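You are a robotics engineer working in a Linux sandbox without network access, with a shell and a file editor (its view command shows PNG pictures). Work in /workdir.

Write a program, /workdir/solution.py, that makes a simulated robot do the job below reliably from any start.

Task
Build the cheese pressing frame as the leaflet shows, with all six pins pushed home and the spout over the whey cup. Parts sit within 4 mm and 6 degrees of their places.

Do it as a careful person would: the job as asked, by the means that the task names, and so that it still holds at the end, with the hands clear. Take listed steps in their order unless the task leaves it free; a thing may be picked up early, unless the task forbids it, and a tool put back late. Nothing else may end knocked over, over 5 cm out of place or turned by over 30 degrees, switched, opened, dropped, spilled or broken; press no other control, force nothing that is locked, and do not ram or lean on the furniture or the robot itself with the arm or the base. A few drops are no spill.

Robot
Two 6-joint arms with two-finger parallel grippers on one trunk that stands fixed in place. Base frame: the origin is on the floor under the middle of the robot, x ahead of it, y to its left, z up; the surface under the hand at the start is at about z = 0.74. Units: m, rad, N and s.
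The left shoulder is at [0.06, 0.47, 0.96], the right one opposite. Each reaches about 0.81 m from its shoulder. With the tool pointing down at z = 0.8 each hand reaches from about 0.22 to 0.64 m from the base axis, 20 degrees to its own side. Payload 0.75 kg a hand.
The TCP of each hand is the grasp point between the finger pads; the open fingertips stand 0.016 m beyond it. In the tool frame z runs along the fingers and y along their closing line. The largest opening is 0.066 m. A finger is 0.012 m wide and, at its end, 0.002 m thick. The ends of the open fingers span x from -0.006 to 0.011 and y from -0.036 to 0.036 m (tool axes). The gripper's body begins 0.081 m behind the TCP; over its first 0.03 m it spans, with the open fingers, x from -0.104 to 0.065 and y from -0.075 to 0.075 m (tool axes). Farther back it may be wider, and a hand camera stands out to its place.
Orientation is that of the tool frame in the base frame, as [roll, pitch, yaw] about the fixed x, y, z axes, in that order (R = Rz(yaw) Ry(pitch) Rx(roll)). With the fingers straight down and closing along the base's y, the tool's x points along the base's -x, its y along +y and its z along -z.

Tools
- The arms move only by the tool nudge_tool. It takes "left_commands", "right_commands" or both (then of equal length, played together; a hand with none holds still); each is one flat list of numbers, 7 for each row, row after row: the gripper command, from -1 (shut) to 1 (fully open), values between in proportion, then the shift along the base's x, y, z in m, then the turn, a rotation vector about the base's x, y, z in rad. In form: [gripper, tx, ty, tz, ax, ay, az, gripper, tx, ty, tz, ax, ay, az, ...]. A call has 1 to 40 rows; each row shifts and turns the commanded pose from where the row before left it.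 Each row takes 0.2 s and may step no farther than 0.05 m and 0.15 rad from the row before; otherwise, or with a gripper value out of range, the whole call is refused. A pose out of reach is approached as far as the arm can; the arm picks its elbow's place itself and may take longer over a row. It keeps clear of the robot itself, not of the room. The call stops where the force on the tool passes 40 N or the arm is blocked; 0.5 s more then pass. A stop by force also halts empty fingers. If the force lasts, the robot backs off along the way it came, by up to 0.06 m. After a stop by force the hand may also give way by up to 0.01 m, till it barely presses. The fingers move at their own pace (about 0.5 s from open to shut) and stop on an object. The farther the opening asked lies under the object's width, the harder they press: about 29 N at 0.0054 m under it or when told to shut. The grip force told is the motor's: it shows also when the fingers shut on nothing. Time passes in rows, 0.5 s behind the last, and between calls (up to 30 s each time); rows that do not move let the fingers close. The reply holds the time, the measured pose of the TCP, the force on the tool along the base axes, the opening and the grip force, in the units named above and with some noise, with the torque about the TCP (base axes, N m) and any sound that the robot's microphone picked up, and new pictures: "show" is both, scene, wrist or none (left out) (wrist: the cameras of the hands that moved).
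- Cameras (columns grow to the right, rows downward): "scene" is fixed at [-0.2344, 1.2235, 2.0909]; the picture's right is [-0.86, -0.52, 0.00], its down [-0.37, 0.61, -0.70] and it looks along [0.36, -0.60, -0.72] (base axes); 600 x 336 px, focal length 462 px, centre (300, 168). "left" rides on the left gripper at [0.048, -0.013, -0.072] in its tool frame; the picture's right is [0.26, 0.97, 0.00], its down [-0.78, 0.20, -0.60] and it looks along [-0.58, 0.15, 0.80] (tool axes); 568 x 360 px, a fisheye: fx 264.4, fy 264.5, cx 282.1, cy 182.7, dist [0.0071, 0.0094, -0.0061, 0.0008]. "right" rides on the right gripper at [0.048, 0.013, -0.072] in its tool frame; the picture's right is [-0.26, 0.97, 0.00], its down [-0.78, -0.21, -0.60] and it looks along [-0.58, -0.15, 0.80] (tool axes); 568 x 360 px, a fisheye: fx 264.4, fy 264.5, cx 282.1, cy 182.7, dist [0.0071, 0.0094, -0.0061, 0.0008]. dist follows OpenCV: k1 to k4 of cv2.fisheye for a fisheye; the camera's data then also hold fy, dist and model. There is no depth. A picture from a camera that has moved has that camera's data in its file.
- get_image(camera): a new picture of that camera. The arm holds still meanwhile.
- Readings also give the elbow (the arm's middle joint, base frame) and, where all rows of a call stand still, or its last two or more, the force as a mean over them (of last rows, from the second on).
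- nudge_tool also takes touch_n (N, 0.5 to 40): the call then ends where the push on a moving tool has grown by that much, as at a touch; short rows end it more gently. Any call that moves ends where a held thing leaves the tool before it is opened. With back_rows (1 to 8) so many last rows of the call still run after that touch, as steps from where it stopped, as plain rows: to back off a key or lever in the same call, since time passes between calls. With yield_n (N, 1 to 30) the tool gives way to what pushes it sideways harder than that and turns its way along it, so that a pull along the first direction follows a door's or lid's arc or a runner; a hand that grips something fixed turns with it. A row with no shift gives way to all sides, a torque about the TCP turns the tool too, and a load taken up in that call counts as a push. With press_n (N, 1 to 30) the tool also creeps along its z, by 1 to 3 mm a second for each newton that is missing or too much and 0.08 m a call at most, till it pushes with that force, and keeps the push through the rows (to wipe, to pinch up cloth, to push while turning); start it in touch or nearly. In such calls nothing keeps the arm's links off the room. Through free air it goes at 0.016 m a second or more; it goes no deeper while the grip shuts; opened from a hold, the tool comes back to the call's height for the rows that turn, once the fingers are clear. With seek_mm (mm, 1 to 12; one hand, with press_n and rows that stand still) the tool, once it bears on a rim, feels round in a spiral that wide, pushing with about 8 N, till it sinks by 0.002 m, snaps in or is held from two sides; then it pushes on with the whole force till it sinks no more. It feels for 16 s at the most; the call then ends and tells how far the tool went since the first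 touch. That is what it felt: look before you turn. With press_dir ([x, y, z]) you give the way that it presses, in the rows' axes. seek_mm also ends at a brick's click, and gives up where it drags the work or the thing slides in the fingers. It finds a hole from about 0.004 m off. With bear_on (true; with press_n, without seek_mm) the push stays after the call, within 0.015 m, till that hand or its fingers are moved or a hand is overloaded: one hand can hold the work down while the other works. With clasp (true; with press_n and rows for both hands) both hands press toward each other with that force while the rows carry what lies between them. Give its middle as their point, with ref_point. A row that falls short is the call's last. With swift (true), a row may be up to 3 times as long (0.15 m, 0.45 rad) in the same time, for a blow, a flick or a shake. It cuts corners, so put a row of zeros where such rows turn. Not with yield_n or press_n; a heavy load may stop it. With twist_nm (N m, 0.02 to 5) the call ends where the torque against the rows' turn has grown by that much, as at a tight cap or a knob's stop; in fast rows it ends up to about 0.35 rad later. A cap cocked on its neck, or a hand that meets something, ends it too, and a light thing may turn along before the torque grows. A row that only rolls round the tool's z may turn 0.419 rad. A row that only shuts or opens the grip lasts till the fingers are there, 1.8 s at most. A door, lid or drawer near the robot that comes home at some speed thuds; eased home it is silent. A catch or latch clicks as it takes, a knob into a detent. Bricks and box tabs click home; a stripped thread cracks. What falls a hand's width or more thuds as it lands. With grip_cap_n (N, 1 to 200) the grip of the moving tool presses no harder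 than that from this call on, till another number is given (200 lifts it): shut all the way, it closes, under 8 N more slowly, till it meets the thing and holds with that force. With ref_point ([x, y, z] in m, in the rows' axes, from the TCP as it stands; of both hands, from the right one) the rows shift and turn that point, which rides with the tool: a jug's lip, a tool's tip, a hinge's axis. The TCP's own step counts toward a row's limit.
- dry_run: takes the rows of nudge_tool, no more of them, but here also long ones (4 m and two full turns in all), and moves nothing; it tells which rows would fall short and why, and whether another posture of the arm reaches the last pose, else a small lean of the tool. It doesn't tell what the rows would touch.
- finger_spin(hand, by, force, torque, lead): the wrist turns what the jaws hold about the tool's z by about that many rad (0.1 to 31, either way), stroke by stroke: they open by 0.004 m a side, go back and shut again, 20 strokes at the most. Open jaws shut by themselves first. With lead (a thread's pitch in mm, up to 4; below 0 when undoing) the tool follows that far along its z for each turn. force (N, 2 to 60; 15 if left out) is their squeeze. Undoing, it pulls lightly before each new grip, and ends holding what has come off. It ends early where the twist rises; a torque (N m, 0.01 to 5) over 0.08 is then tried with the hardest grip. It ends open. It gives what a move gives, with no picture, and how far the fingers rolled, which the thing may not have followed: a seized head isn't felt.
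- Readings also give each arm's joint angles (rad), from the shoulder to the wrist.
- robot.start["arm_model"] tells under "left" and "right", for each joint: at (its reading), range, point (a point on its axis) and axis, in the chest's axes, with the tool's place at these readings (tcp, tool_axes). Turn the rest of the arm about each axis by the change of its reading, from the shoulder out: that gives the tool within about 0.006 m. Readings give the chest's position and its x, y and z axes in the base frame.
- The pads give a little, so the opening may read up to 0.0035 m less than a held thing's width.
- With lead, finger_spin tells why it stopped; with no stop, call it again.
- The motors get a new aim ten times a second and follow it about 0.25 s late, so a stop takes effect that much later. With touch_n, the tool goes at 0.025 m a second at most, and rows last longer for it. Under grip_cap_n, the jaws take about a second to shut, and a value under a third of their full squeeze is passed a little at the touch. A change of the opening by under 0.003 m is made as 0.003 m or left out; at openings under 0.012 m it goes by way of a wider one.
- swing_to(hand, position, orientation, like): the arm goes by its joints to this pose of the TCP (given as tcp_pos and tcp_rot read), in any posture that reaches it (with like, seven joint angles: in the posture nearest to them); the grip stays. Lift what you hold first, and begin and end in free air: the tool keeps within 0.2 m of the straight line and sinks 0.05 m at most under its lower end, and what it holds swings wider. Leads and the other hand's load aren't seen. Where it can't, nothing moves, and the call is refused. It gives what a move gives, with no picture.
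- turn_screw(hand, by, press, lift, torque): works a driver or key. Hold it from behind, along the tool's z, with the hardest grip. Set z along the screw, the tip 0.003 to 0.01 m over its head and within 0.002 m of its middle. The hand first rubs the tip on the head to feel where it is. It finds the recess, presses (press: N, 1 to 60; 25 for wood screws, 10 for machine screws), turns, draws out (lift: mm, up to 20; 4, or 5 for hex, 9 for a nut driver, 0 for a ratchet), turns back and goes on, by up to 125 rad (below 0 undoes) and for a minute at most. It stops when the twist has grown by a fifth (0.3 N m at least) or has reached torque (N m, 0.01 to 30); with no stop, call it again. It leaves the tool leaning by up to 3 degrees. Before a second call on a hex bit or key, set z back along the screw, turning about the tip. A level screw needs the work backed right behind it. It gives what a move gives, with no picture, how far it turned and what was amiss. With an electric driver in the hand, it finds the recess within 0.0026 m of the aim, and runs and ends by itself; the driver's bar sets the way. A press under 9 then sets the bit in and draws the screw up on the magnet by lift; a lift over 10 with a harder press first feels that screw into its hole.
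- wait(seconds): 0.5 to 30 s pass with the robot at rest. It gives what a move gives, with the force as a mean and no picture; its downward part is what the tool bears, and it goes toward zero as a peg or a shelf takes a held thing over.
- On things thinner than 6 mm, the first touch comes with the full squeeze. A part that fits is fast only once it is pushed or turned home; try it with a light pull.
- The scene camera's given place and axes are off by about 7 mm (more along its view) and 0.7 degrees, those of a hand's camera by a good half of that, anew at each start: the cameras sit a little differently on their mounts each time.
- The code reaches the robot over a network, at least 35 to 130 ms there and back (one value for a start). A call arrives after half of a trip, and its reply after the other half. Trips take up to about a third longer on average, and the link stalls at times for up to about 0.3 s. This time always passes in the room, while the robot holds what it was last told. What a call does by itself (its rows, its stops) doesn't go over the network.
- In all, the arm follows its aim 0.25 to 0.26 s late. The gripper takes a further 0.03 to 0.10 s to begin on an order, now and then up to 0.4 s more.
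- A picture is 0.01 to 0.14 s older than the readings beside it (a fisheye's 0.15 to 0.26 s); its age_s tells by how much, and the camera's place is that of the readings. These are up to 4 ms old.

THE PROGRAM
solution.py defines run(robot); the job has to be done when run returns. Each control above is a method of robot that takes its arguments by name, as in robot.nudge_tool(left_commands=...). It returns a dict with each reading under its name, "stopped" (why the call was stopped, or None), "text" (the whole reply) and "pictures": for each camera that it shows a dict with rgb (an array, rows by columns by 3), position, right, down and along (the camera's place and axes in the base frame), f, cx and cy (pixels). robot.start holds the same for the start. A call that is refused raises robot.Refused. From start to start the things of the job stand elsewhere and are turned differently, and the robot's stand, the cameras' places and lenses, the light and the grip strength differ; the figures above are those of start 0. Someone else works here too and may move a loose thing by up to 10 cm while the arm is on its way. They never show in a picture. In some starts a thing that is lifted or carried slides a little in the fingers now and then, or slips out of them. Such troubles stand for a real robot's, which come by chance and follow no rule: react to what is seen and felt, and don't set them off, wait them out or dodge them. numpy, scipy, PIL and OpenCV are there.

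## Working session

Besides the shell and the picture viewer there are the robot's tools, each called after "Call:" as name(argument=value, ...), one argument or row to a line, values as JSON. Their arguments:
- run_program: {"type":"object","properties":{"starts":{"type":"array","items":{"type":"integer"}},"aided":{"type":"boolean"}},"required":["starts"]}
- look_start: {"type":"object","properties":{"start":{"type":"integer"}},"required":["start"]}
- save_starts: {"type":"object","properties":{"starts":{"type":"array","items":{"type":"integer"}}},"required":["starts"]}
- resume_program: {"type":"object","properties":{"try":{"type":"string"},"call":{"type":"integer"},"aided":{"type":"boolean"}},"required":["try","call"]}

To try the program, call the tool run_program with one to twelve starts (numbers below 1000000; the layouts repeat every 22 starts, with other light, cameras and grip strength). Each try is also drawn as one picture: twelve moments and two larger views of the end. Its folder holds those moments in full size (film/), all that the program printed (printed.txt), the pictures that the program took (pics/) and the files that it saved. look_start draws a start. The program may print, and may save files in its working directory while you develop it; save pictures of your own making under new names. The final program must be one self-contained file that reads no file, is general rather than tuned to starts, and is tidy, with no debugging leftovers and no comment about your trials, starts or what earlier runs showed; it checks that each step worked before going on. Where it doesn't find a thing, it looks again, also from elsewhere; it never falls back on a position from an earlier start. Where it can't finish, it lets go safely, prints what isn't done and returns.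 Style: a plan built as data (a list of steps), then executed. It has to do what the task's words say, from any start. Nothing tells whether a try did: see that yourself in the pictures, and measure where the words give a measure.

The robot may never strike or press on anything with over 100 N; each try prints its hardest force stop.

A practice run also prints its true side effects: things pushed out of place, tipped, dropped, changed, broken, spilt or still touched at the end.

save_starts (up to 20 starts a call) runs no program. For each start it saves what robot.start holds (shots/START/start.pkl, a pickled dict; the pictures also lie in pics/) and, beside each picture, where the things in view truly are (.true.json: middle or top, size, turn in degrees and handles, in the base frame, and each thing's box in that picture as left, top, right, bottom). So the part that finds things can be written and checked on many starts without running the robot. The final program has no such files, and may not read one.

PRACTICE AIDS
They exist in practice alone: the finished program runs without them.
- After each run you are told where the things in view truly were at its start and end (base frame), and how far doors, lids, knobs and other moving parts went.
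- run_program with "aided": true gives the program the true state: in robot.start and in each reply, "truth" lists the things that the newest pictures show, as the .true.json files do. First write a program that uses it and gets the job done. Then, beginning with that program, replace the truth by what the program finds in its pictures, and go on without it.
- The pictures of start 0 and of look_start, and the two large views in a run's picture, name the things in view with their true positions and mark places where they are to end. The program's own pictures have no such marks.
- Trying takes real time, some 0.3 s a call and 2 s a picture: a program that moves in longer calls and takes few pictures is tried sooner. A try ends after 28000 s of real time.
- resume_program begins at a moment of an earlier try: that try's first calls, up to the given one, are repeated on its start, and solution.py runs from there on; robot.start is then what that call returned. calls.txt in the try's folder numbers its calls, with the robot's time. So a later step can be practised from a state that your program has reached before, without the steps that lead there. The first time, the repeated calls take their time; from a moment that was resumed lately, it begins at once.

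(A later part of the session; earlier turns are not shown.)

```bash
cd /workdir; cat src/l_motion.py src/n_lookout.py
```

```text
# ---------------------------------------------------------------- moving a hand

class Setback(Exception):
    """Something has not gone as planned. The belief tells where things stand, and the step is planned anew."""


class Hand:
    """Moves one arm to true poses. A joint stands still while its aim is within a band round it, which the rows make up for."""

    STIFFNESS = np.array([50, 240, 220, 55, 40, 10])
    PLAY = np.array([2.6, 5.0, 7.8, 2.2, 3.2, 2.3]) * 1e-3
    PLAY_BY_REACH = np.array([0, 21, 3, 0, 0, 0]) * 1e-3
    SAG_BY_REACH = np.array([0, 37, 28, 46, 16, 0]) * 1e-3
    RUN_UP = np.array([5, 14, 12]) * 1e-3

    def __init__(self, robot, belief, side):
        self.robot, self.belief, self.side, self.limb = robot, belief, side, belief.limbs[side]
        self.bias, self.play, self.ways, self.opening, self.parked = np.zeros(6), self.PLAY, np.zeros(6), MAX_GAP, False
        self.aim, self.vague = self.band(self.limb.joints)[0], False

    def band(self, joints):
        """The middle and the half width of the aims at which the joints stay where they are."""
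        reach = self.limb.chain.jacobian(joints)[2]
        return joints + self.bias + self.SAG_BY_REACH * reach, self.play + self.PLAY_BY_REACH * np.abs(reach)

    def call(self, rows, **options):
        """Sends rows of steps, and takes in the readings."""
        order = 2 * self.opening / MAX_GAP - 1
        commands = [float(value) for row in rows for value in (order, *row)]
        reply = self.robot.nudge_tool(**{self.side + "_commands": commands}, **options)
        self.belief.read(reply)
        self.parked = False
        if reply["stopped"]:
            self.aim, self.bias = self.limb.joints.copy(), np.zeros(6)
        return reply

    def drive(self, rows, ways=None):
        """Runs rows to their end. Told which way each joint was driven through free air, it checks where they have got to."""
        rows, start, before = rows + [np.zeros(6)], self.limb.joints, self.ways
        self.ways = np.zeros(6)
        for first in range(0, len(rows), 40):
            stopped = self.call(rows[first:first + 40])["stopped"]
            if stopped:
                raise Setback(f"the {self.side} arm was stopped: {stopped}")
        if ways is not None:
            self.settle(ways, before, self.limb.joints - start)

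    def settle(self, ways, before, change):
        """Finds the bands anew. What stays the same from place to place is an error of the aim itself."""
        middle, play = self.band(self.limb.joints)
        slack, far, self.vague = self.aim - middle, min(np.abs(change).max() / 0.6 + self.vague, 1), False
        error = slack - np.where(ways == 0, np.clip(slack, -play, play), ways * play)
        if np.linalg.norm(self.limb.chain.jacobian(self.limb.joints)[:3] @ error) > (9 + 30 * far) * MM:
            self.relax()
            self.aim = self.band(self.limb.joints)[0]
            raise Setback(f"the {self.side} arm was held up")
        self.ways = np.where(ways * change > 1e-3, ways, 0)
        widening = 0.06 * (self.ways * before < 0) * (far < 0.17) * np.clip(error * ways, -self.PLAY, self.PLAY)
        bias = self.bias + error - widening * ways
        self.bias, self.play = np.clip(bias * (1 - 0.45 * far), -0.035, 0.035), self.play + widening
        self.aim = self.aim + self.bias - bias

    def rows_to(self, aim):
        step = step_to(self.limb.chain.pose(self.aim), self.limb.chain.pose(aim))
        count = int(max(np.linalg.norm(step[:3]) / 0.048, np.linalg.norm(step[3:]) / 0.145)) + 1
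        self.aim = aim
        return [step / count] * count

    def follow(self, path):
        """Runs through rows of joint readings."""
        at, rows, ways = self.limb.joints, [], np.zeros(6)
        for joints in path:
            change = np.where(np.abs(joints - at) > 0.4e-3, joints - at, 0)
            at, ways = at + change, np.where(change == 0, ways, np.sign(change))
            middle, play = self.band(at)
            rows += self.rows_to(middle + ways * play)
        self.drive(rows, ways)

    def relax(self):
        """Stops pushing."""
        self.drive(self.rows_to(self.band(self.limb.joints)[0]))

    def travel(self, goal, exact=False):
        """Goes to true joint angles by a free route. To be exact, it takes stock shortly before the end."""
        limb, scene = self.limb, Scene(self.belief, self.side)
        corners = scene.route(goal, limb.gap)
        if corners is None and np.minimum(*scene.room(limb.joints + limb.offsets, limb.gap, scene.load())) < 8 * MM:
            self.escape()
            corners = scene.route(goal, limb.gap)
        if corners is None:
            raise Setback(f"the {self.side} arm has no free route")
        path = []
        for start, end in zip(corners, corners[1:]):
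            span = np.linalg.norm((end - start) * (0.55, 0.55, 0.45, 0.2, 0.25, 0.2))
            shares = np.linspace(0, 1, int(span / 0.026) + 3)[1:, None]
            shares = 0.5 * shares + 0.25 * (1 - np.cos(np.pi * shares))
            path += [*(start + shares * (end - start)), end]
        path = np.array(path) - limb.offsets
        for leg in np.split(path, [-6] if len(path) > 14 and exact else []):
            self.follow(leg)

    def travel_to(self, tool):
        self.travel(self.limb.chain.solve(tool)[0], True)

    def check_reach(self, joints):
        if not np.isfinite(self.limb.chain.strain(joints, 0.016)).all():
            raise Setback(f"the {self.side} arm cannot reach")

    def glide(self, goal, stride=6 * MM):
        """Goes straight to a true pose."""
        limb, start = self.limb, self.limb.tool()
        step = step_to(start, goal)
        count = int(max(np.linalg.norm(step[:3]), 0.2 * np.linalg.norm(step[3:])) / stride) + 1
        path = limb.chain.solve(np.array([nudged(start, step * share) for share in np.arange(count + 1) / count]))
        path = limb.joints + path[1:] - path[0]
        self.check_reach(path[count // 2:])
        self.follow([limb.joints + np.clip(path[0] - limb.joints, -0.5e-3, 0.5e-3), *path])

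    def escape(self):
        """Gets out of a tight place."""
        goal = Scene(self.belief, self.side).way_out(self.limb.gap)
        if goal is None:
            raise Setback(f"the {self.side} hand has no way out")
        self.glide(goal)

    def back_off(self, distance):
        """Draws the hand back along its fingers if it can, and else by another way."""
        try:
            self.glide(backed(self.limb.tool(), distance))
        except Setback:
            self.escape()

    def run_up(self, goal, natural):
        """A shift much like the natural one, from which each large joint has some way to go to the goal, and one way only."""
        chain = self.limb.chain
        start, end = chain.solve(np.array([shifted(goal, natural), goal]))
        leads = np.array(list(itertools.product(*[[lead] if abs(lead) > least else [least, -least]
                                                  for lead, least in zip(start - end, self.RUN_UP)], [0], [0], [0])))
        shifts = chain.links(end + leads)[2] - chain.links(end)[2]
        return shifts[np.argmin(np.linalg.norm(shifts - natural, axis=1) - 0.9 * shifts @ unit(natural))]

    def steer(self, goal, point, way):
        """Brings a point of the hand to where it is at a goal pose, finely across the way. A plain shift does this best."""
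        limb, tool = self.limb, self.limb.tool()
        tolerance = spread(np.array([0.3, 0.3, 0.9]) * MM, 2 * DEG, np.column_stack([*across(way), way]))
        scale = np.linalg.cholesky(np.linalg.inv(tolerance)).T @ leverage(tool[:3, 3], point)
        miss, effects = scale @ step_to(tool, goal), scale @ limb.chain.jacobian(limb.joints + limb.offsets)
        middle, play = self.band(limb.joints)
        rates, slack = np.linalg.inv(limb.chain.jacobian(self.aim))[:, :3], self.aim - middle
        shift = self.miss(goal, point)
        for wide in np.array([5, 2, 0.7, 0.25]) * MM:
            shifts = np.vstack([shift, self.belief.rng.normal(shift, wide, (400, 3))])
            slacks = slack + shifts @ rates.T
            kept = np.clip(slacks, -play, play)
            doubts = 0.12 * np.abs(kept - np.clip(slack, -play, play)) * np.linalg.norm(effects, axis=0)
            best = np.argmin(((miss - (slacks - kept) @ effects.T) ** 2 + doubts ** 2).sum(1))
            shift, change = shifts[best], (slacks - kept)[best]
        self.aim = limb.chain.near(shifted(limb.chain.pose(self.aim), shift), self.aim)
        count = int(np.linalg.norm(shift) / (4.5 * MM)) + 1
        self.drive([np.append(shift / count, np.zeros(3))] * count, np.sign(change) * (np.abs(change) > 0.7e-3))

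    def miss(self, goal, point):
        """The shift that a point of the hand still has to make."""
        return point - carry(self.limb.tool() @ inverse(goal), point)

    def close_in(self, goal, point, way, shares, tolerance):
        """Steers to a goal pose by shares of what is left, and on until it is met closely enough across the way."""
        for share in shares:
            rest = (share - 1) * self.miss(goal, point)
            self.steer(shifted(goal, rest), point + rest, way)
        for slack in (1, 1.15, 1.4, 1.8):
            miss = self.miss(goal, point)
            if np.linalg.norm(np.cross(miss, way)) < slack * tolerance and abs(miss @ way) < 2.5 * MM:
                return
            self.steer(goal, point, way)

    def push(self, goal, force):
        """Heads for a true pose in touch with something. Each joint is aimed beyond it by as much as the force will bend it."""
        limb = self.limb
        start, end, beyond = limb.chain.solve(np.array([limb.tool(), goal, shifted(goal, force * MM)]))
        self.check_reach(limb.joints + end - start)
        ways = np.clip((beyond - start) / 1e-3, -1, 1)
        here, there = (middle + ways * play for middle, play in map(self.band, (limb.joints, limb.joints + end - start)))
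        taking_up = self.rows_to(np.where(ways * (here - self.aim) > 0, here, self.aim))
        lean = force @ limb.chain.jacobian(end)[:3] / self.STIFFNESS
        self.drive(taking_up + [row / 2 for row in self.rows_to(there + lean) * 2])

    def slide(self, line, way, goal, most, level, wiggle=0.0):
        """Pushes down a line to a height, as hard as that takes, up to the most. Returns the height reached.

        The line gives the tool's pose and its leading point for a height. The arm is softer on a level line, so the stages
        are shorter there. Where it sticks on the way, the hand tries a wiggle to each side.
        """
        give = ((way @ self.limb.chain.jacobian(self.limb.joints)[:3]) ** 2 / self.STIFFNESS).sum()
        asides = [sign * wiggle * axis for axis in across(way) for sign in (1, -1)]
        height, force, easy, aside, untried = -self.miss(*line(0)) @ way, 0.4, True, np.zeros(3), 4
        for _ in range(36):
            stage = height - np.clip((height + 1 * MM) * easy, 1.5 * MM, (8 if level else 16) * MM)
            stage = goal if stage < goal + 2 * MM * easy else stage
            if stage < 0:
                force = max(force, min(most, 3 if level else 1.5))
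            self.push(shifted(line(stage)[0], aside), -force * way)
            before, height = height, -self.miss(*line(0)) @ way
            stuck = height > before - 0.7 * MM
            easy, untried = not stuck and height < stage + 2.5 * MM, untried if stuck else 4
            if stage == goal and height < goal + 2.5 * MM:
                break
            if stuck and wiggle and untried and force > 0.4 * most and height > 4.5 * MM:
                asides, aside, untried = asides[1:] + asides[:1], asides[0], untried - 1
            elif stuck and force >= most:
                break
            else:
                force = np.clip(1.6 * force + 1 if stuck else force + (height - stage) / give, 0.4, most)
        return height

    def seek(self, direction, force):
        """Feels round for an opening, and pushes into it."""
        reply = self.call([np.zeros(6)] * 3, press_n=force, seek_mm=4, press_dir=[float(value) for value in direction])
        if not reply["stopped"]:
            chain, (middle, play) = self.limb.chain, self.band(self.limb.joints)
            effects = direction @ chain.jacobian(self.limb.joints)[:3]
            depth = np.abs(effects) @ play + force * effects ** 2 @ (1 / self.STIFFNESS)
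            self.aim, self.vague = chain.near(shifted(chain.pose(middle), depth * direction), self.aim), True

    def jaws(self, opening, **options):
        self.opening = opening
        self.call([np.zeros(6)] * 3, **options)

    def park(self):
        if not self.parked:
            self.travel(self.limb.chain.solve(frame([0.28, -0.5 * self.limb.chain.sign, 1.02], DOWN))[0])
            self.parked = True


# ---------------------------------------------------------------- looking round

class Hopeless(Exception):
    """The job cannot be finished."""


class Lookout:
    """Takes pictures and keeps the belief up with them."""

    BASE_GUESSES = [(0.42, 0.1), (0.42, -0.03), (0.42, 0.22), (0.54, 0.1), (0.33, 0.1), (0.5, -0.15), (0.5, 0.3)]
    SWEEP = {"left": [(0.6, 0.17), (0.64, 0.42), (0.48, 0.56), (0.3, 0.52), (0.4, 0.34), (0.27, 0.17)],
             "right": [(0.58, -0.1), (0.66, -0.33), (0.52, -0.48), (0.3, -0.46), (0.42, -0.27), (0.28, -0.13)]}

    def __init__(self, robot):
        self.robot, self.belief = robot, Belief(robot.start)
        self.hands = {side: Hand(robot, self.belief, side) for side in SIDES}

    def use(self, side):
        """This hand, with the other one out of its way unless that holds something."""
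        if not self.belief.held(other_side(side)):
            self.hands[other_side(side)].park()
        return self.hands[side]

    def look(self, side, lax=False, slacks=None, doubted=None):
        """Takes a picture, and returns for each known thing whether it showed (None if it was out of sight).

        A doubted thing has to compete anew with the missing ones for its place.
        """
        belief, limb = self.belief, self.belief.limbs[side]
        shot = Shot(belief, side, self.robot.get_image(camera=side)["pictures"][side])
        if limb.anchors < 3 and limb.gap > 0.9 * MAX_GAP:
            shot.calibrate()
        if limb.anchors < 2:
            bases = belief.of_kind("base")
            shot.discover(["base"], 0.5)
            limb.anchors += bool(shot.track(bases[0]) if bases else belief.of_kind("base"))
            if limb.anchors < 2:
                return {}
        limb.anchors += 1
        seen = shot.track_all(slacks or {})
        for thing, shown in seen.items():
            sure = thing.fitted or thing.holder or thing.kind == "base" or thing.kind in FIXED and thing.sightings > 2
            if shown is False and not sure and shot.well_placed(thing.pose, thing.shape):
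                thing.lost = True
        shot.map_table()
        if doubted:
            doubted.lost = True
        shot.discover(KINDS, *((0.58, 0.7) if lax else ()))
        if doubted and doubted.lost:
            doubted.lost = belief.occupied(doubted.kind, doubted.pose)
        belief.lay_pins()
        return seen

    def inspect(self, side, target, distance, within, tried=None, axis=EZ, **options):
        """Looks at a point, from a new direction if eyes that were tried are listed. Returns what look() does, if it can."""
        hand = self.use(side)
        for joints in viewpoints(self.belief, side, target, distance, within, tried or (), axis):
            try:
                hand.travel(joints)
            except Setback:
                continue
            if hand.opening < MAX_GAP and not self.belief.held(side):
                hand.jaws(MAX_GAP)
            if tried is not None:
                tried.append(self.belief.camera(side)[:3, 3])
            return self.look(side, **options)
        return {}

    def nearer(self, point):
        """The side whose arm is free and nearer to a point."""
        return min(SIDES, key=lambda side: np.linalg.norm(self.belief.limbs[side].chain.shoulder - point) + bool(self.belief.held(side)))

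    def survey(self):
        """Ties each arm to the base plate, and sweeps the table with it."""
        belief = self.belief
        for side in SIDES:
            tried = []
            for guess in self.BASE_GUESSES:
                bases = belief.of_kind("base")
                self.inspect(side, carry(bases[0].pose, [-0.02, 0, 0.02]) if bases else np.array([*guess, TABLE]), 0.36, 25, tried)
                if belief.limbs[side].anchors >= 2:
                    break
            else:
                raise Hopeless("the base plate is not to be seen")
            for place in self.SWEEP[side]:
                self.inspect(side, np.array([*place, TABLE]), 0.34, 22)
        for _ in range(2):
            belief.table.outline(belief.known())
            self.follow_hints()
            self.confirm()
            for kind in KINDS:
                self.find(kind)
        belief.table.outline(belief.known())
        for pin in belief.of_kind("pin"):
            self.gauge(pin)

    def gauge(self, pin):
        """Looks from both sides at a pin that leans on something, since its height is hard to tell from above."""
        if abs(pin.pose[2, 0]) > 0.07 or pin.pose[2, 3] > TABLE + 10 * MM:
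            self.belief.loosen(pin, KINDS["pin"].doubt(4 * MM))
            for sign in (1, -1):
                self.inspect(self.nearer(pin.pose[:3, 3]), pin.pose[:3, 3], 0.17, 20, axis=unit(sign * pin.pose[:3, 1] + 1.2 * EZ))

    def study(self, shape, pose, tried=None, **options):
        """Looks at a shape from above, with the nearer hand."""
        centre = carry(pose, shape.ball[0])
        return self.inspect(self.nearer(centre), centre, 0.2 + shape.ball[1], 25, tried, **options)

    def confirm(self):
        """Looks again at each thing that has seldom shown, and gives it up if it does not show now."""
        for thing in self.belief.things:
            if thing.sightings < 3 and not thing.lost:
                thing.lost = not self.study(thing.shape, thing.pose).get(thing)

    def follow_hints(self, lax=False):
        """Looks closer at what earlier pictures seemed to show of the missing things."""
        belief, tried = self.belief, []
        for _ in range(10):
            belief.hints = [hint for hint in belief.hints if belief.missing(hint.kind.name) and not belief.occupied(hint.kind.name, hint.pose)]
            if not belief.hints:
                return
            hint = max(belief.hints, key=lambda hint: hint.merit)
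            belief.hints.remove(hint)
            self.study(hint.kind.shape, hint.pose, tried, lax=lax)

    def find(self, kind, everywhere=True):
        """Searches for the missing things of a kind: round where they were, among their look-alikes, and all over the table."""
        belief, tried = self.belief, []
        places = [(thing.pose[:2, 3] + shift, None) for shift in ((0, 0), (0.07, 0), (-0.07, 0), (0, 0.08), (0, -0.08))
                  for thing in belief.things if thing.kind == kind and thing.lost]
        for _ in range(2 * everywhere):
            places += [(carry(thing.pose, thing.shape.ball[0])[:2], thing) for thing in belief.known() if self.may_be(thing, kind)]
            places += [(place + belief.rng.uniform(-0.06, 0.06, 2), None) for side in SIDES for place in self.SWEEP[side]]
        for count, (place, doubted) in enumerate(places):
            if not belief.missing(kind):
                break
            target, lax = np.array([*place, TABLE]), count > 13 and not doubted
            self.inspect(self.nearer(target), target, 0.3, 22, tried, lax=lax, doubted=doubted)
            self.follow_hints(lax)

    @staticmethod
    def may_be(thing, kind):
        """Whether a loose thing looks enough like another kind to have been taken for the wrong one."""
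        return KINDS[thing.kind].colour == KINDS[kind].colour and not (thing.kind in (kind, *FIXED) or thing.fitted or thing.holder)
```

```bash
cd /workdir; cat src/o_fitter.py
```

```text
# ---------------------------------------------------------------- handling parts

class Fitter(Lookout):
    """The skills that take a part, set it down and fit it."""

    SQUEEZE = {"cup": 14}

    def __init__(self, robot):
        super().__init__(robot)
        self.parts = {}     # what is in its place, by name

    def poses(self):
        """Where each part is, or will be once it is fitted."""
        poses = {name: self.belief.pose(thing) for name, thing in self.parts.items()}
        for step in PLAN:
            if step.name not in poses:
                poses[step.name] = seat_of(step, poses).pose
        return poses

    def seat(self, step, height=0.0, anchor=None):
        return seat_of(step, self.poses(), tuple(self.parts.values()), height, anchor)

    def sight(self, side, thing):
        """Looks at a loose thing, which has to be about where it was thought to be."""
        before = thing.pose
        self.belief.loosen(thing, spread([0.7 * MM, 0.7 * MM, 0.2 * MM], [0.2 * DEG, 0.2 * DEG, 1 * DEG]))
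        shown = self.look(side).get(thing)
        moved = farthest(thing.shape, before, thing.pose)
        if shown is False and not thing.fitted or moved > 8 * MM:
            thing.lost = shown is False and (thing.lost or moved < 2 * MM)
            raise Setback(f"the {thing.kind} is not where it was")
        return shown

    def holding(self, thing):
        gap = self.belief.limbs[thing.holder].gap
        return max(thing.grip.width - 4.5 * MM, 1 * MM) < gap < thing.grip.width + (7 if thing.grip.makeshift else 3) * MM

    def check_grip(self, thing):
        if not self.holding(thing):
            raise Setback(f"the jaws stand at {self.belief.limbs[thing.holder].gap / MM:.1f} mm on the {thing.kind}")

    def take(self, thing, pick):
        """Grips a part."""
        belief, hand, grip = self.belief, self.use(pick.side), pick.grip

        def grasp():
            return thing.pose @ pick.symmetry @ grip.tool

        hand.travel_to(backed(grasp(), BACK_OFF))
        roomy = Scene(belief, hand.side).room(hand.limb.joints + hand.limb.offsets, MAX_GAP)[1] > 3 * MM
        if roomy and hand.opening < MAX_GAP:
            hand.jaws(MAX_GAP)
        shown = self.sight(hand.side, thing)
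        hand.jaws(pick.gap)
        hand.glide(backed(grasp(), 22 * MM))
        if not (self.sight(hand.side, thing) or shown or thing.fitted):
            thing.lost = True
            raise Setback(f"the {thing.kind} does not show")
        hand.glide(backed(grasp(), 12 * MM))
        for back in (5 * MM, 0):
            goal = backed(grasp(), back)
            hand.steer(goal, carry(goal, grip.pad), goal[:3, 2])
        hand.jaws(0.0, grip_cap_n=self.SQUEEZE.get(thing.kind, 200))
        thing.pose, fitted = thing.pose @ pick.symmetry, thing.fitted
        belief.attach(thing, hand.side, grip)
        if not self.holding(thing):
            thing.fitted = fitted
            self.let_go(thing, KINDS[thing.kind].doubt(4 * MM), pick.gap)
            raise Setback(f"the jaws have not caught the {thing.kind}")

    def draw(self, thing, berth):
        """Draws a held part out of its berth."""
        hand = self.hands[thing.holder]
        hand.glide(shifted(hand.limb.tool(), (berth.depth + STAND_OFF) * berth.way))
        self.check_grip(thing)

    def watch(self, thing, slip=1.0, side=None):
        """Looks how a part sits in the fingers now, with the same hand unless a side is given."""
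        tool = self.belief.limbs[thing.holder].tool()
        back = leverage(carry(tool, thing.grip.pad), self.belief.pose(thing)[:3, 3])
        swinging = spread(0, (0, 0, 2.5 * DEG * (thing.kind == "dish")), self.belief.pose(thing)[:3, :3])
        sliding = back @ (spread(np.array([1, 0.15, 1]) * MM, np.array([0.3, 2, 0.3]) * DEG, tool[:3, :3]) + swinging) @ back.T
        self.belief.loosen(thing, slip ** 2 * sliding)
        return self.look(side or thing.holder, slacks={thing: 36 * sliding}).get(thing)

    def tool_for(self, thing, pose):
        return pose @ inverse(thing.pose)

    def bring(self, thing, berth):
        """Carries a held part to where it stands off from a berth."""
        hand = self.use(thing.holder)
        for _ in range(3):
            grip = replace(thing.grip, tool=inverse(thing.pose))
            hold = holds(Scene(self.belief, hand.side, alone=True), thing.kind, berth, [grip], False).get(grip)
            if hold is None:
                raise Setback(f"the {thing.kind} cannot be placed as it is held")
            before = thing.pose = thing.pose @ inverse(hold.symmetry)
            hand.travel_to(self.tool_for(thing, shifted(berth.pose, (berth.depth + STAND_OFF) * berth.way)))
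            self.check_grip(thing)
            self.watch(thing, 2.0)
            if farthest(thing.shape, before, thing.pose) < 6 * MM:
                return

    def let_go(self, thing, cov, opening=None):
        hand = self.hands[thing.holder]
        self.belief.detach(thing, cov)
        hand.jaws(opening or opening_for(thing.grip.width))
        hand.back_off(BACK_OFF)
        return hand

    def put(self, thing, spot):
        """Sets a held part down on the table."""
        hand = self.hands[thing.holder]
        self.bring(thing, spot)
        hand.glide(self.tool_for(thing, shifted(spot.pose, 8 * MM * EZ)))
        bodies = Body(thing.shape, self.belief.pose(thing)), self.belief.hand_bodies(hand.side)[0]
        lowest = min(carry(body.pose, body.shape.skeleton)[:, 2].min() for body in bodies)
        hand.push(shifted(hand.limb.tool(), (TABLE - lowest) * EZ), -0.7 * EZ)
        hand.relax()
        self.let_go(thing, KINDS[thing.kind].doubt(2 * MM) + spread(1 * MM, 1 * DEG))
        self.look(hand.side)

    def height(self, thing, step, mouth=None):
        """How far a part stands out from its seat: on the whole, or at one mouth."""
        seat, tips = self.seat(step), np.array([one.tip for one in step.mouths if mouth in (None, one)]) * MM
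        return ((carry(self.belief.pose(thing), tips) - carry(seat.pose, tips)) @ seat.way).mean()

    def line(self, thing, step, mouth, aside=np.zeros(3)):
        """For any height, the tool's pose that holds a part in line with a mouth, and where the part's tip is then."""
        def at(height):
            pose = shifted(self.seat(step, height, mouth).pose, aside)
            return self.tool_for(thing, pose), carry(pose, np.array(mouth.tip) * MM)

        return at

    def enter(self, thing, step, mouth):
        """Lines a part up with a mouth and starts it in. Where it meets the rim, it tries a little to each side, against its slip first."""
        hand, depth, way, pin = self.hands[thing.holder], mouth.depth * MM, self.seat(step).way, thing.kind == "pin"
        over, inside = depth + (4 if pin else 3) * MM, max(depth - (15 if pin else 8) * MM, -1 * MM)
        enough, outer, slip = min(inside + 4 * MM, (depth + inside) / 2), step.mouths[0].depth * MM, np.zeros(3)
        for attempt, (back, aside) in enumerate(((0, 0), (1, 0), (0, 1), (0, -1), (-1, 0), (0, 0))):
            line = self.line(thing, step, mouth, (aside * np.cross(way, slip) - back * slip) * (2 if pin else 0.9) * MM)
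            ready = line(over)[0]
            run_up = hand.run_up(ready, 12 * MM * way) if mouth is step.mouths[0] else min(10 * MM, (outer - over) / 4) * way
            hand.glide(shifted(ready, run_up), 4 * MM)
            self.watch(thing, 1.0 if attempt else 0.5)
            if step.helped:
                self.steady(self.parts["lever"])
            hand.close_in(*line(over), way, (0.45, 0.55, 1), (0.9 if pin else 0.65) * MM)
            height = hand.slide(line, way, inside, 4 if pin else 2.5, pin)
            if thing.kind == "lever":
                self.watch(thing, 1.5)      # it turns in the jaws sooner than the arm gives way
            elif height > enough and attempt and depth > 10 * MM and not pin:
                hand.relax()
                hand.seek(-way, 8)
            height = self.height(thing, step, mouth)
            if height < enough:
                return
            if not attempt:
                slip = unit(-hand.miss(*line(height)))
            hand.relax()
            self.unsettle()
        hand.glide(shifted(hand.limb.tool(), (outer + STAND_OFF - height) * way))
        thing.grip = replace(thing.grip, makeshift=True)
        raise Setback(f"the {thing.kind} does not go in")

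    def hold_up(self, lever):
        """Takes the tipped lever in the right hand and raises it, while the left hand's camera looks on."""
        planner, grips, raised = Planner(self.belief, lever), {"right": steadying_grips()}, replace(self.seat(RAISED), depth=-20 * MM)
        pick = cheapest(planner.serve(replace(raised, pose=lever.pose), True, grips), planner.serve(raised, False, grips))[1]
        if pick is None:
            raise Setback("the right hand cannot get at the lever")
        self.take(lever, pick)
        self.watch(lever)
        self.inspect("left", carry(raised.pose, [0, 0.05, 0.01]), 0.2, 20, axis=FRONT)
        self.steady(lever)

    def steady(self, lever):
        """Brings the hole of the lever that is held up in line with the post's, as the left hand's camera sees it."""
        hand, line = self.hands["right"], self.line(lever, RAISED, RAISED.mouths[-1])
        with contextlib.suppress(Setback):
            for slack in (1, 1, 1.2, 1.4, 1.7, 2.2):
                miss, droop = hand.miss(*line(0)), step_to(hand.limb.tool(), line(0)[0])[3]
                if abs(miss[1]) < slack * MM and -1.3 * slack * MM < miss[2] < 3 * MM and droop > -2 * DEG:
                    return
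                if abs(droop) > 1 * DEG:
                    hand.push(line(2 * MM)[0], -0.1 * EZ)
                hand.close_in(*line(-1 * MM), EX, (), 0.7 * MM)
                self.watch(lever, 1.0, "left")
        self.lower(lever, TIPPED)
        raise Setback("the lever does not line up with the post")

    def lower(self, lever, step):
        """Lets the lever down, and lets go of it. The step tells how it should lie then."""
        with contextlib.suppress(Setback):
            self.hands["right"].push(self.tool_for(lever, self.seat(step, 2 * MM).pose), -0.1 * EZ)
        self.release(lever, step)

    def unsettle(self):
        """The parts have some play in their seats, and may have shifted at a touch."""
        for part in self.parts.values():
            if part.kind != "base":
                self.belief.loosen(part, spread([0.3 * MM, 0.3 * MM, 0.1 * MM], 0.5 * DEG))

    def engaged(self, thing, step):
        """Whether a part is well inside its outer mouth."""
        height, mouth = self.height(thing, step), step.mouths[0]
        tip, seat = np.mean([one.tip for one in step.mouths], 0) * MM, self.seat(step, height)
        aside = np.cross(carry(self.belief.pose(thing), tip) - carry(seat.pose, tip), seat.way)
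        return -8 * MM < height < (mouth.depth - 6) * MM and mouth.depth > 10 and np.linalg.norm(aside) < 5 * MM

    def fit(self, thing, step):
        """Brings a held part into its seat, mouth by mouth."""
        hand, seat = self.hands[thing.holder], self.seat(step)
        if self.engaged(thing, step):
            thing.pose = thing.pose @ max(GRIPS[thing.kind][1], key=lambda turned: np.sum((self.belief.pose(thing) @ turned * seat.pose)[:3, :3]))
        else:
            self.bring(thing, seat)
        pin = thing.kind == "pin"
        for mouth, following in zip(step.mouths, step.mouths[1:] + (None,)):
            if self.height(thing, step, mouth) > mouth.depth * MM - 3 * MM:
                self.enter(thing, step, mouth)
            goal = (following.depth + 20 if following else 0.5 if pin else -1) * MM
            if self.height(thing, step) > goal + 2.5 * MM:
                hand.slide(self.line(thing, step, mouth), seat.way, goal, 7, pin, 1.2 * MM)

    def release(self, thing, step):
        """Lets go of a part in its seat."""
        self.parts.pop(step.name, None)
        self.hands[thing.holder].relax()
        height = max(self.height(thing, step), 0) * (thing.kind == "pin")
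        hand = self.let_go(thing, np.zeros((6, 6)))
        self.unsettle()
        thing.fitted = True
        self.finish(hand, thing, step, height)

    def finish(self, hand, thing, step, height, pokes=((1.6, 1), (2.5, 4), (3, 7))):
        """Makes sure that a part is in its seat. A pin that stands out by more than a limit (mm) is poked with the force beside it."""
        sure = self.review(hand, thing, step, height)
        for limit, force in pokes:
            if thing.kind == "pin" and self.engaged(thing, step) and (not sure or self.height(thing, step) > limit * MM):
                self.review(self.poke(thing, step, force), thing, step, 1 * MM)
                sure = True
        if self.flaw(thing, step) > 1:
            raise Setback(f"the {thing.kind} is not in its place")
        self.parts[step.name] = thing

    def poke(self, thing, step, force):
        """Pushes a pin home by its knob, with the fingers shut."""
        seat, out = self.seat(step), max(self.height(thing, step), 0)
        end = carry(seat.pose, KNOB_END)
        side, home = prod(self.belief, thing, end, seat, out + 14 * MM)
        if side is None:
            raise Setback("no fingertip can get at the pin")
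        hand = self.use(side)

        def line(height):
            return shifted(home, height * seat.way), end + height * seat.way

        hand.jaws(0.0)
        hand.travel_to(line(out + 14 * MM)[0])
        self.look(side)
        hand.close_in(*line(out + 4 * MM), seat.way, (0.6, 1), 1.5 * MM)
        hand.slide(line, seat.way, -(2 + force) * MM, force, True)
        hand.relax()
        hand.steer(*line(10 * MM), seat.way)
        hand.back_off(40 * MM)
        hand.jaws(0.5 * MAX_GAP)
        self.unsettle()
        return hand

    def flaw(self, thing, step):
        """How far a part is from its seat, as a share of what will do."""
        seat, centre = self.seat(step).pose @ (SAG if thing.kind == "pin" else np.eye(4)), thing.shape.ball[0]
        angle = turn_of(thing.pose[:3, :3] @ seat[:3, :3].T)
        if len(GRIPS[thing.kind][1]) > 2:
            angle = np.cross(angle, seat[:3, 0 if thing.kind == "pin" else 2])
        shift = np.linalg.norm(carry(thing.pose, centre) - carry(seat, centre))
        return max(shift / (3.5 * MM), np.linalg.norm(angle) / ((7 if thing.kind == "pin" else 4) * DEG))

    def outlook(self, hand, thing):
        """The side, the direction and the leeway (degrees) of the view that best shows whether a part is in its seat."""
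        if thing.kind == "lever":
            return self.nearer(thing.pose[:3, 3] + 0.1 * EY), FRONT, 20
        if thing.kind == "pin":
            return hand.side, unit(EZ - 0.7 * hand.limb.chain.sign * EY), 18
        return hand.side, EZ, 25 if thing.kind == "dish" else 55

    def review(self, hand, thing, step, height):
        """Looks at a part that should stand out from its seat by about a height. If it is not there, it is searched for."""
        seat, tried, (pin, dish, lever) = self.seat(step, height), [], (thing.kind == kind for kind in ("pin", "dish", "lever"))
        pose = seat.pose @ (SAG if pin else np.eye(4))
        axes, target = np.column_stack([*across(seat.way), seat.way]), carry(pose, SPOUT if dish else thing.shape.ball[0])
        doubt = spread(np.array([0.6, 0.6, 2]) * MM, np.array([1.5, 1.5, 6 if dish else 1.5]) * DEG, axes)
        self.belief.tie(thing, self.parts[step.mouths[0].mate], pose, doubt + lever * spread((0, 2 * MM, 0), (5 * DEG, 0, 0)))
        slack, anew = spread(np.array([2, 2, 8]) * MM, 4 * DEG, axes), pin or dish or lever
        shown = None if anew else self.look(hand.side, slacks={thing: slack}).get(thing)
        for count in range(2 + anew):
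            if not shown or not pin and 1 < self.flaw(thing, step) < 2:
                side, axis, within = self.outlook(hand, thing)
                seen = self.inspect(side, target, 0.15 + thing.shape.ball[1], within, tried, axis, slacks={thing: (1 + count) * slack})
                if not shown and seen.get(thing) is not None:
                    shown = seen[thing]
        if shown is False:
            thing.lost = True
            self.find(thing.kind)
            if not thing.lost:
                raise Setback(f"the {thing.kind} has dropped out of its place")
            thing.lost = False
            print(f"{step.name}: it does not show clearly in its place, and lies nowhere else")
        return shown
```

```bash
cd /workdir; cat src/p_workshop.py; cat dev/tail.py
```

```text
# ---------------------------------------------------------------- working through the plan

class Workshop(Fitter):
    """Chooses the next move toward the plan's first open step, and sorts out what goes wrong on the way."""

    TRIES = 16

    def open_steps(self):
        return [step for step in PLAN if step.name not in self.parts]

    def loose(self):
        return [thing for thing in self.belief.things if not (thing.lost or thing.kind in FIXED or thing in self.parts.values())]

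    def neighbours(self, bodies, within):
        """The loose things near some bodies, the nearest first."""
        gaps = {thing: min(body.shape.distance(carry(inverse(body.pose) @ thing.pose, part_skin(thing.kind))).min() for body in bodies)
                for thing in self.loose() if not thing.holder}
        return sorted((thing for thing in gaps if gaps[thing] < within), key=gaps.get)

    def berth_of(self, thing):
        """Where a loose thing is: in the open, or some way into a seat."""
        pose = self.belief.pose(thing)
        for step in self.open_steps():
            if step.kind == thing.kind and self.engaged(thing, step):
                return replace(self.seat(step), pose=pose, depth=step.mouths[0].depth * MM - self.height(thing, step))
        return Berth(pose)

    def fittings(self, planner, step):
        """The holds that can fit a step's part."""
        return {side: served for side, served in planner.fittings(self.seat(way_in(step))).items() if side == "left" or not step.helped}

    def plan(self, step, without=(), ghosts=()):
        """The best move that brings a part nearer to the step's seat."""
        things = [thing for thing in self.loose() if thing.kind == step.kind and thing not in without]
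        things = [thing for thing in things if thing.holder] or [thing for thing in things if self.engaged(thing, step)] or things
        planners = [Planner(self.belief, thing, without, ghosts, self.berth_of(thing)) for thing in things]
        if not planners:
            return NO_MOVE
        fittings = self.fittings(planners[0], step)
        move = min((planner.direct(fittings) for planner in planners), key=cost_of)
        if move.cost > RELAY_COST + 0.8 and not planners[0].berth.mates and any(fittings.values()):
            planner = min(planners, key=Planner.ease)
            move = min(move, planner.relay(fittings), key=cost_of)
            if move.pick is None:
                move = planner.pass_on(easiest(fittings).side)
        return move

    def clearing(self, thing, without=(), shunned=()):
        """A move that takes a loose thing away from the frame and from some other bodies."""
        centres = [self.parts["base"].pose[:3, 3]] + [carry(body.pose, body.shape.ball[0]) for body in shunned]

        def dislike(places):
            return sum(4 * np.clip(1 - np.linalg.norm((places - centre)[:, :2], axis=1) / 0.24, 0, 1) for centre in centres)

        planner = Planner(self.belief, thing, without, berth=self.berth_of(thing))
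        fittings = self.fittings(planner, next(step for step in self.open_steps() if step.kind == thing.kind))
        move = planner.relay(fittings, dislike) if any(fittings.values()) else NO_MOVE
        return move if move.pick else planner.relay(None, dislike)

    def unblocked(self, plan, bodies):
        """The move that a plan gives or, where that is poor, one that clears away a neighbour of these bodies first."""
        move = plan(())
        if move.cost < POOR or any(thing.holder for thing in self.loose()):
            return move
        near = self.neighbours(bodies, 0.07)[:5]
        for without in [(thing,) for thing in near] + [near] * (len(near) > 1):
            freed = plan(without).cost + len(without) - 1
            for blocker in without:
                if freed + RELAY_COST < move.cost:
                    clearing = self.clearing(blocker, shunned=bodies)
                    move = min(move, replace(clearing, cost=clearing.cost + freed), key=cost_of)
        return move

    def rescue(self, step):
        """A move that saves a loose thing from being shut in by the step's part, if one would be."""
        ghost = Body(SHAPES[step.kind], self.seat(step).pose)
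        for thing in self.neighbours([Body(ghost.shape, frame([*ghost.pose[:2, 3], TABLE], ghost.pose[:3, :3]))], 0.13):
            if thing.kind != step.kind:
                later = Planner(self.belief, thing, ghosts=[(side, ghost) for side in SIDES]).ease()
                if later > POOR - RELAY_COST and Planner(self.belief, thing).ease() < later - 1:
                    move = self.clearing(thing)
                    if move.pick:
                        return move
        return None

    def next_move(self, step):
        """The next move toward a step. Before the lever is held up, its hole is cleared and a pin laid ready for the left hand."""
        move, ghosts = None if any(map(self.belief.held, SIDES)) else self.rescue(step), []
        if move:
            return move
        if step.helped and not self.parts["lever"].holder:
            for thing in self.loose():
                if thing.kind == step.kind and not thing.holder and self.engaged(thing, step):
                    return self.clearing(thing)
            ghosts = [("left", Body(SHAPES["steadying hand"], self.seat(LEVEL).pose))]
        bodies = [Body(thing.shape, thing.pose) for thing in self.loose() if thing.kind == step.kind and not thing.holder]
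        return self.unblocked(lambda without: self.plan(step, without, ghosts), bodies + [Body(SHAPES[step.kind], self.seat(step).pose)])

    def advance(self, step):
        """Makes one move toward a step."""
        belief = self.belief
        carried = next((thing for thing in self.loose() if thing.holder), None)
        if not carried:
            for kind in sorted({thing.kind for thing in belief.things if thing.lost}):
                self.find(kind, False)
        if not any(map(belief.held, SIDES)) and all(thing.kind != step.kind for thing in self.loose()):
            self.find(step.kind)
        move = self.next_move(step) if not carried or carried.kind == step.kind else NO_MOVE
        if carried and not move.pick:
            move = self.clearing(carried)
        lever = self.parts["lever"] if step.helped else None
        if not move.pick:
            if lever and lever.holder:
                self.lower(lever, TIPPED)
            raise Setback(f"there is no way to bring the {step.kind}")
        if lever and not lever.holder and not move.spot:
            return self.hold_up(lever)
        thing, lying = move.thing, not move.thing.holder
        if lying:
            self.take(thing, move.pick)
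        berth = self.berth_of(thing)
        if (move.spot or not self.engaged(thing, step)) and (lying or berth.mates):
            self.draw(thing, berth)
        if lying:
            self.watch(thing)
        if move.spot:
            return self.put(thing, move.spot)
        self.fit(thing, way_in(step))
        self.release(thing, step)
        if lever:
            self.test_pivot(lever, step)

    def test_pivot(self, lever, step):
        """Lets go of the lever, which stays level only if the pin has gone through it. If it has not, the step is open again."""
        try:
            self.lower(lever, LEVEL)
        except Setback:
            del self.parts[step.name]
            if self.engaged(lever, TIPPED):
                self.parts["lever"] = lever
            raise

    def recover(self):
        """Takes stock of what the hands hold. What has shifted in the fingers will be set down and taken anew."""
        for side, hand in self.hands.items():
            thing = self.belief.held(side)
            if thing:
                thing.pose = thing.pose @ max(GRIPS[thing.kind][1], key=lambda turned: np.trace((thing.pose @ turned @ thing.grip.tool)[:3, :3]))
                hand.jaws(0.0)
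                if hand.limb.gap < 1 * MM:
                    self.belief.detach(thing, spread(0.05, 1.0))
                    thing.lost = True
                    self.parts = {name: part for name, part in self.parts.items() if part is not thing}
                elif not self.holding(thing):
                    thing.grip = replace(thing.grip, width=hand.limb.gap + 1 * MM, makeshift=True)

    def work(self):
        """Carries out the open steps in their order."""
        tries = collections.Counter()
        while self.open_steps():
            step = self.open_steps()[0]
            tries[step.name] += 1
            if tries[step.name] > self.TRIES:
                raise Hopeless(f"the {step.name} could not be fitted")
            try:
                self.advance(step)
            except Setback as setback:
                print(f"{step.name}: {setback}")
                self.recover()

    def recheck(self):
        """Looks at each pin once more, since the later work may have shaken it out a little."""
        for step in PLAN:
            if step.kind == "pin":
                thing = self.parts[step.name]
                try:
                    self.finish(self.hands[self.nearer(thing.pose[:3, 3])], thing, step, 1 * MM, ((2, 1), (2.8, 4), (3.3, 7)))
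                except Setback as setback:
                    print(f"{step.name}, at the last check: {setback}")

    def prepare(self):
        self.survey()
        self.parts["base"] = self.belief.of_kind("base")[0]

    def withdraw(self):
        """Sets down what the hands still hold, and takes them clear of the work."""
        for side, hand in self.hands.items():
            with contextlib.suppress(Setback):
                thing = self.belief.held(side)
                if thing:
                    move = Planner(self.belief, thing).relay() if thing not in self.parts.values() else NO_MOVE
                    if move.spot:
                        self.put(thing, move.spot)
                    else:
                        self.let_go(thing, np.zeros((6, 6)))
                hand.park()


def run(robot):
    shop = Workshop(robot)
    try:
        shop.prepare()
        shop.work()
        shop.recheck()
    except Hopeless as trouble:
        print(f"Stopped, since {trouble}. Not done: {', '.join(step.name for step in shop.open_steps())}.")
    shop.withdraw()


# ======== development wrapper
import pickle, time, zlib, base64, traceback, io, copy
np.set_printoptions(precision=1, suppress=True, linewidth=200)
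LOG = []; CK = {}; STATE = dict(calls=0, depth=0, rt=0.0, pics=0)
def say(*a): LOG.append(dict(kind='say', call=STATE['calls'], text=' ' * STATE['depth'] + ' '.join(map(str, a))))
class Spy:
    def __init__(s, robot): s.robot = robot; s.start = robot.start; s.Refused = robot.Refused
    def __getattr__(s, name):
        f = getattr(s.robot, name)
        def g(**kw):
            t = time.time(); r = f(**kw); STATE['rt'] += time.time() - t; STATE['calls'] += 1
            e = dict(kind=name, rt=time.time() - t, call=STATE['calls'], kw=kw, r={k: v for k, v in r.items() if k not in ('pictures',) and (k != 'text' or r.get('stopped') or len(kw) > 1)})
            if name == 'get_image':
                p = dict(r['pictures'][kw['camera']]); p['rgb'] = cv2.imencode('.png', np.ascontiguousarray(p['rgb']))[1]; e['pic'] = p; STATE['pics'] += 1
            LOG.append(e); return r
        return g
def pack(shop):
    b = shop.belief
    d = dict(cov=b.cov, limbs={s: {k: v for k, v in vars(l).items() if k != 'chain'} for s, l in b.limbs.items()},
             things=[{**vars(t), 'grip': t.grip and vars(t.grip)} for t in b.things], seen=np.packbits(b.table.seen), bare=np.packbits(b.table.bare),
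             hands={s: {k: v for k, v in vars(h).items() if k not in ('robot', 'belief', 'limb')} for s, h in shop.hands.items()},
             parts={k: b.things.index(t) for k, t in shop.parts.items()}, calls=STATE['calls'], fresh=1, top=b.table.top, beyond=b.table.beyond and b.table.beyond[0].pose)
    return zlib.compress(pickle.dumps(d))
def unpack(shop, blob):
    d = pickle.loads(zlib.decompress(blob)); b = shop.belief; b.cov = d['cov']
    for s in SIDES: vars(b.limbs[s]).update(d['limbs'][s]); vars(shop.hands[s]).update({k: v for k, v in d['hands'][s].items() if k != 'play' or d.get('fresh')})
    b.things = []
    for t in d['things']:
        x = Thing(t['kind'], t['pose'], t['slot']); vars(x).update(t); x.grip = t['grip'] and Grip(**t['grip']); b.things.append(x)
    for k in ('seen', 'bare'): setattr(b.table, k, np.unpackbits(d[k])[:b.table.seen.size].reshape(b.table.seen.shape).astype(bool))
    if b.of_kind('base'): b.table.place_fixtures(b.of_kind('base')[0].pose[:3, 3]); b.table.outline(b.known()); b.table.top, b.table.beyond = (d['top'], [Body(SHAPES['neighbour'], d['beyond'])]) if d.get('top') is not None else (b.table.top, b.table.beyond)
    shop.parts = {k: b.things[i] for k, i in d['parts'].items()}; STATE['calls'] = d['calls']
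def brief(x):
    if isinstance(x, (Thing, Step)): return x.kind
    if isinstance(x, Mouth): return '@' + x.mate
    if isinstance(x, Hold): return f'{x.side} c{x.cost:.1f}+{x.grip.cost:.1f} w{x.grip.width*1e3:.0f} gap{x.gap*1e3:.0f} z{np.round(x.grip.tool[:3,2]*100).astype(int)} x{np.round(x.grip.tool[:3,0]*100).astype(int)} at{np.round(x.grip.tool[:3,3]*1e3).astype(int)}' + ' MK' * x.grip.makeshift
    if isinstance(x, Berth): return str(x.pose[:3, 3] * 100)
    if isinstance(x, Move): return 'NO MOVE' if x.pick is None else f'move {x.thing.kind} {x.cost:.1f}' + (' via ' + brief(x.spot) if x.spot else '')
    if isinstance(x, dict): return ' '.join(t.kind.replace(' ', '')[:6] + '-' * (not v) for t, v in x.items() if v is not None)
    if isinstance(x, (float, np.floating)): return f'{x*1e3:.1f}m' if abs(x) < 0.1 else f'{x:.2f}'
    if isinstance(x, np.ndarray): return str(x * 100) if x.shape == (3,) else ''
    if isinstance(x, (list, tuple)): return '(' + ' '.join(map(brief, x)) + ')' if isinstance(x, tuple) else ''
    return str(x)
def traced(cls, name, extra=None, pre=False):
    f = getattr(cls, name)
    def g(self, *a, **k):
        head = name + ' ' + ' '.join(map(brief, a if name in ('take', 'put', 'next_move', 'jaws') else a[2:3] if name == 'slide' else ()))
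        if pre: say(head); head = '/' + name
        STATE['depth'] += 1
        try: r = f(self, *a, **k)
        except Exception as e:
            STATE['depth'] -= 1; say(head, '!!', repr(e)[:150]); raise
        STATE['depth'] -= 1
        if pre is None and STATE['depth'] > 1: return r
        if not pre or r is not None or extra: say(head, '->', brief(r), extra(self, *a) if extra else '')
        return r
    setattr(cls, name, g)
_look = Lookout.look
def look(self, side, *a, **k):
    b = self.belief; n = [t for t in b.things if not t.lost]; before = pack(self) if KEEP_LOOKS else None; held = b.held(side); h0 = held and held.pose; t0 = b.limbs[side].tool()
    r = _look(self, side, *a, **k)
    LOG.append(dict(kind='snap', call=STATE['calls'], side=side, before=before, camera=b.camera(side), tools={s: (l.tool(), l.gap) for s, l in b.limbs.items()},
                    things=[(t.kind, b.pose(t), r.get(t), t.holder) for t in b.things if not t.lost]))
    say('look', side[0], sum(v is True for v in r.values()), *['-' + t.kind for t, v in r.items() if v is False], *([f'held:{r.get(held)}'] if held else []), *['NEW ' + t.kind for t in b.things if not t.lost and t not in n], *['LOST ' + t.kind for t in n if t.lost],
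        'dtool', step_to(t0, b.limbs[side].tool())[:3] * 1e3, *(['dheld', step_to(h0, held.pose) * [1e3, 1e3, 1e3, 57, 57, 57]] if held else []))
    return r
Lookout.look = look
_drive = Hand.drive
def drive(self, rows, ways=None):
    e = dict(kind='drive', side=self.side, q0=self.limb.joints.copy(), centre0=self.bias.copy(), aim=self.aim.copy(), n=len(rows), ways=ways)
    _drive(self, rows, ways); e.update(q1=self.limb.joints.copy(), centre1=self.bias + e['aim'] - self.aim, bias=self.bias.copy(), call=STATE['calls']); LOG.append(e)
Hand.drive = drive
def lastF(s):
    r = next(e for e in LOG[::-1] if e['kind'] == 'nudge_tool')['r']; return f"F{np.array(r[s + '_wrist_force'])}"
def err(self, goal, point=None, *a):
    t = self.limb.tool(); point = goal[:3, 3] if not isinstance(point, np.ndarray) else point
    return f"err{leverage(goal[:3, 3], point) @ step_to(goal, t) * [1e3, 1e3, 1e3, 57, 57, 57]}"
def seated(self, thing, step, *a):
    if thing.holder: return ''
    st = self.seat(step); c = thing.shape.ball[0]; d = step_to(st.pose, thing.pose)
    return f"off{(carry(thing.pose, c) - carry(st.pose, c)) * 1e3} rot{d[3:] * 57} h{self.height(thing, step) * 1e3:.1f}"
for _n in ('take', 'put', 'bring', 'survey', 'enter'): traced(Workshop, _n, pre=True)
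traced(Workshop, 'review', lambda s, h, t, st, *a: seated(s, t, st))
for _n in ('fit',): traced(Workshop, _n, pre=True)
for _n in ('next_move',): traced(Workshop, _n)
traced(Workshop, 'steady', pre=True); traced(Workshop, 'hold_up', pre=True); traced(Workshop, 'lower', pre=True); traced(Hand, 'slide'); traced(Workshop, 'poke', pre=True)
traced(Hand, 'push', lambda s, g, f: f'{np.linalg.norm(f):.1f}N ' + err(s, g))
traced(Hand, 'jaws', lambda s, *a: f'{s.limb.gap*1e3:.1f}')
for _n in ('steer', 'glide', 'travel_to'): traced(Hand, _n, err)
traced(Hand, 'escape', pre=True)
traced(Hand, 'seek', lambda s, *a: ' '.join(l[:90] for l in LOG[-1]['r']['text'].split('\n') if 'touch' in l or 'stopped' in l))
_advance = Workshop.advance
class Until(Exception): pass
def advance(self, step):
    if UNTIL in self.parts: raise Until
    CK[STATE['calls']] = pack(self); say('==== STEP', step.name, 'call', STATE['calls']); STEPLOG.append(f"{step.name.replace(' ', '')[:9]}@{STATE['calls']}")
    try: _advance(self, step); STATE['noway'] = 0
    except Setback as e:
        say('SETBACK', e); STATE['noway'] = STATE.get('noway', 0) + 1 if 'no way' in str(e) else 0
        if STATE['noway'] >= 2: print(step.name, e); raise Until
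        raise
Workshop.advance = advance; STEPLOG = []
def run(robot):
    t0 = time.time(); spy = Spy(robot)
    if RESUME:
        pictures = dict(robot.start.get('pictures') or {})
        for s in SIDES: pictures[s] = dict(rgb=np.zeros((8, 8, 3)), f=1, cx=0, cy=0, position=[0, 0, 0], right=EX, down=EY, along=EZ)
        spy.start = {**START, 'pictures': pictures}
    LOG.append(dict(kind='start', start={k: v for k, v in spy.start.items() if k != 'pictures'}))
    shop = Workshop(spy)
    try:
        if RESUME: unpack(shop, base64.b64decode(RESUME))
        else: shop.prepare()
        try: shop.work(); CK[STATE['calls']] = pack(shop); say('==== RECHECK'); STEPLOG.append(f"recheck@{STATE['calls']}"); shop.recheck()
        except Hopeless as e: print('HOPELESS', e)
        CK[STATE['calls']] = pack(shop); shop.withdraw()
    except Until: pass
    except Exception:
        print(traceback.format_exc()[-500:])
    CK[STATE['calls']] = pack(shop)
    print(f"calls {STATE['calls']} pics {STATE['pics']} real {time.time() - t0:.0f} s, in calls {STATE['rt']:.0f} s; {' '.join(STEPLOG)}")
    pickle.dump(dict(log=LOG, ck=CK), open('log.pkl', 'wb'))
    open('trace.txt', 'w').write(''.join(f"{e['call']} {e['text']}\n" for e in LOG if e['kind'] == 'say'))
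Workshop.TRIES = 10
```

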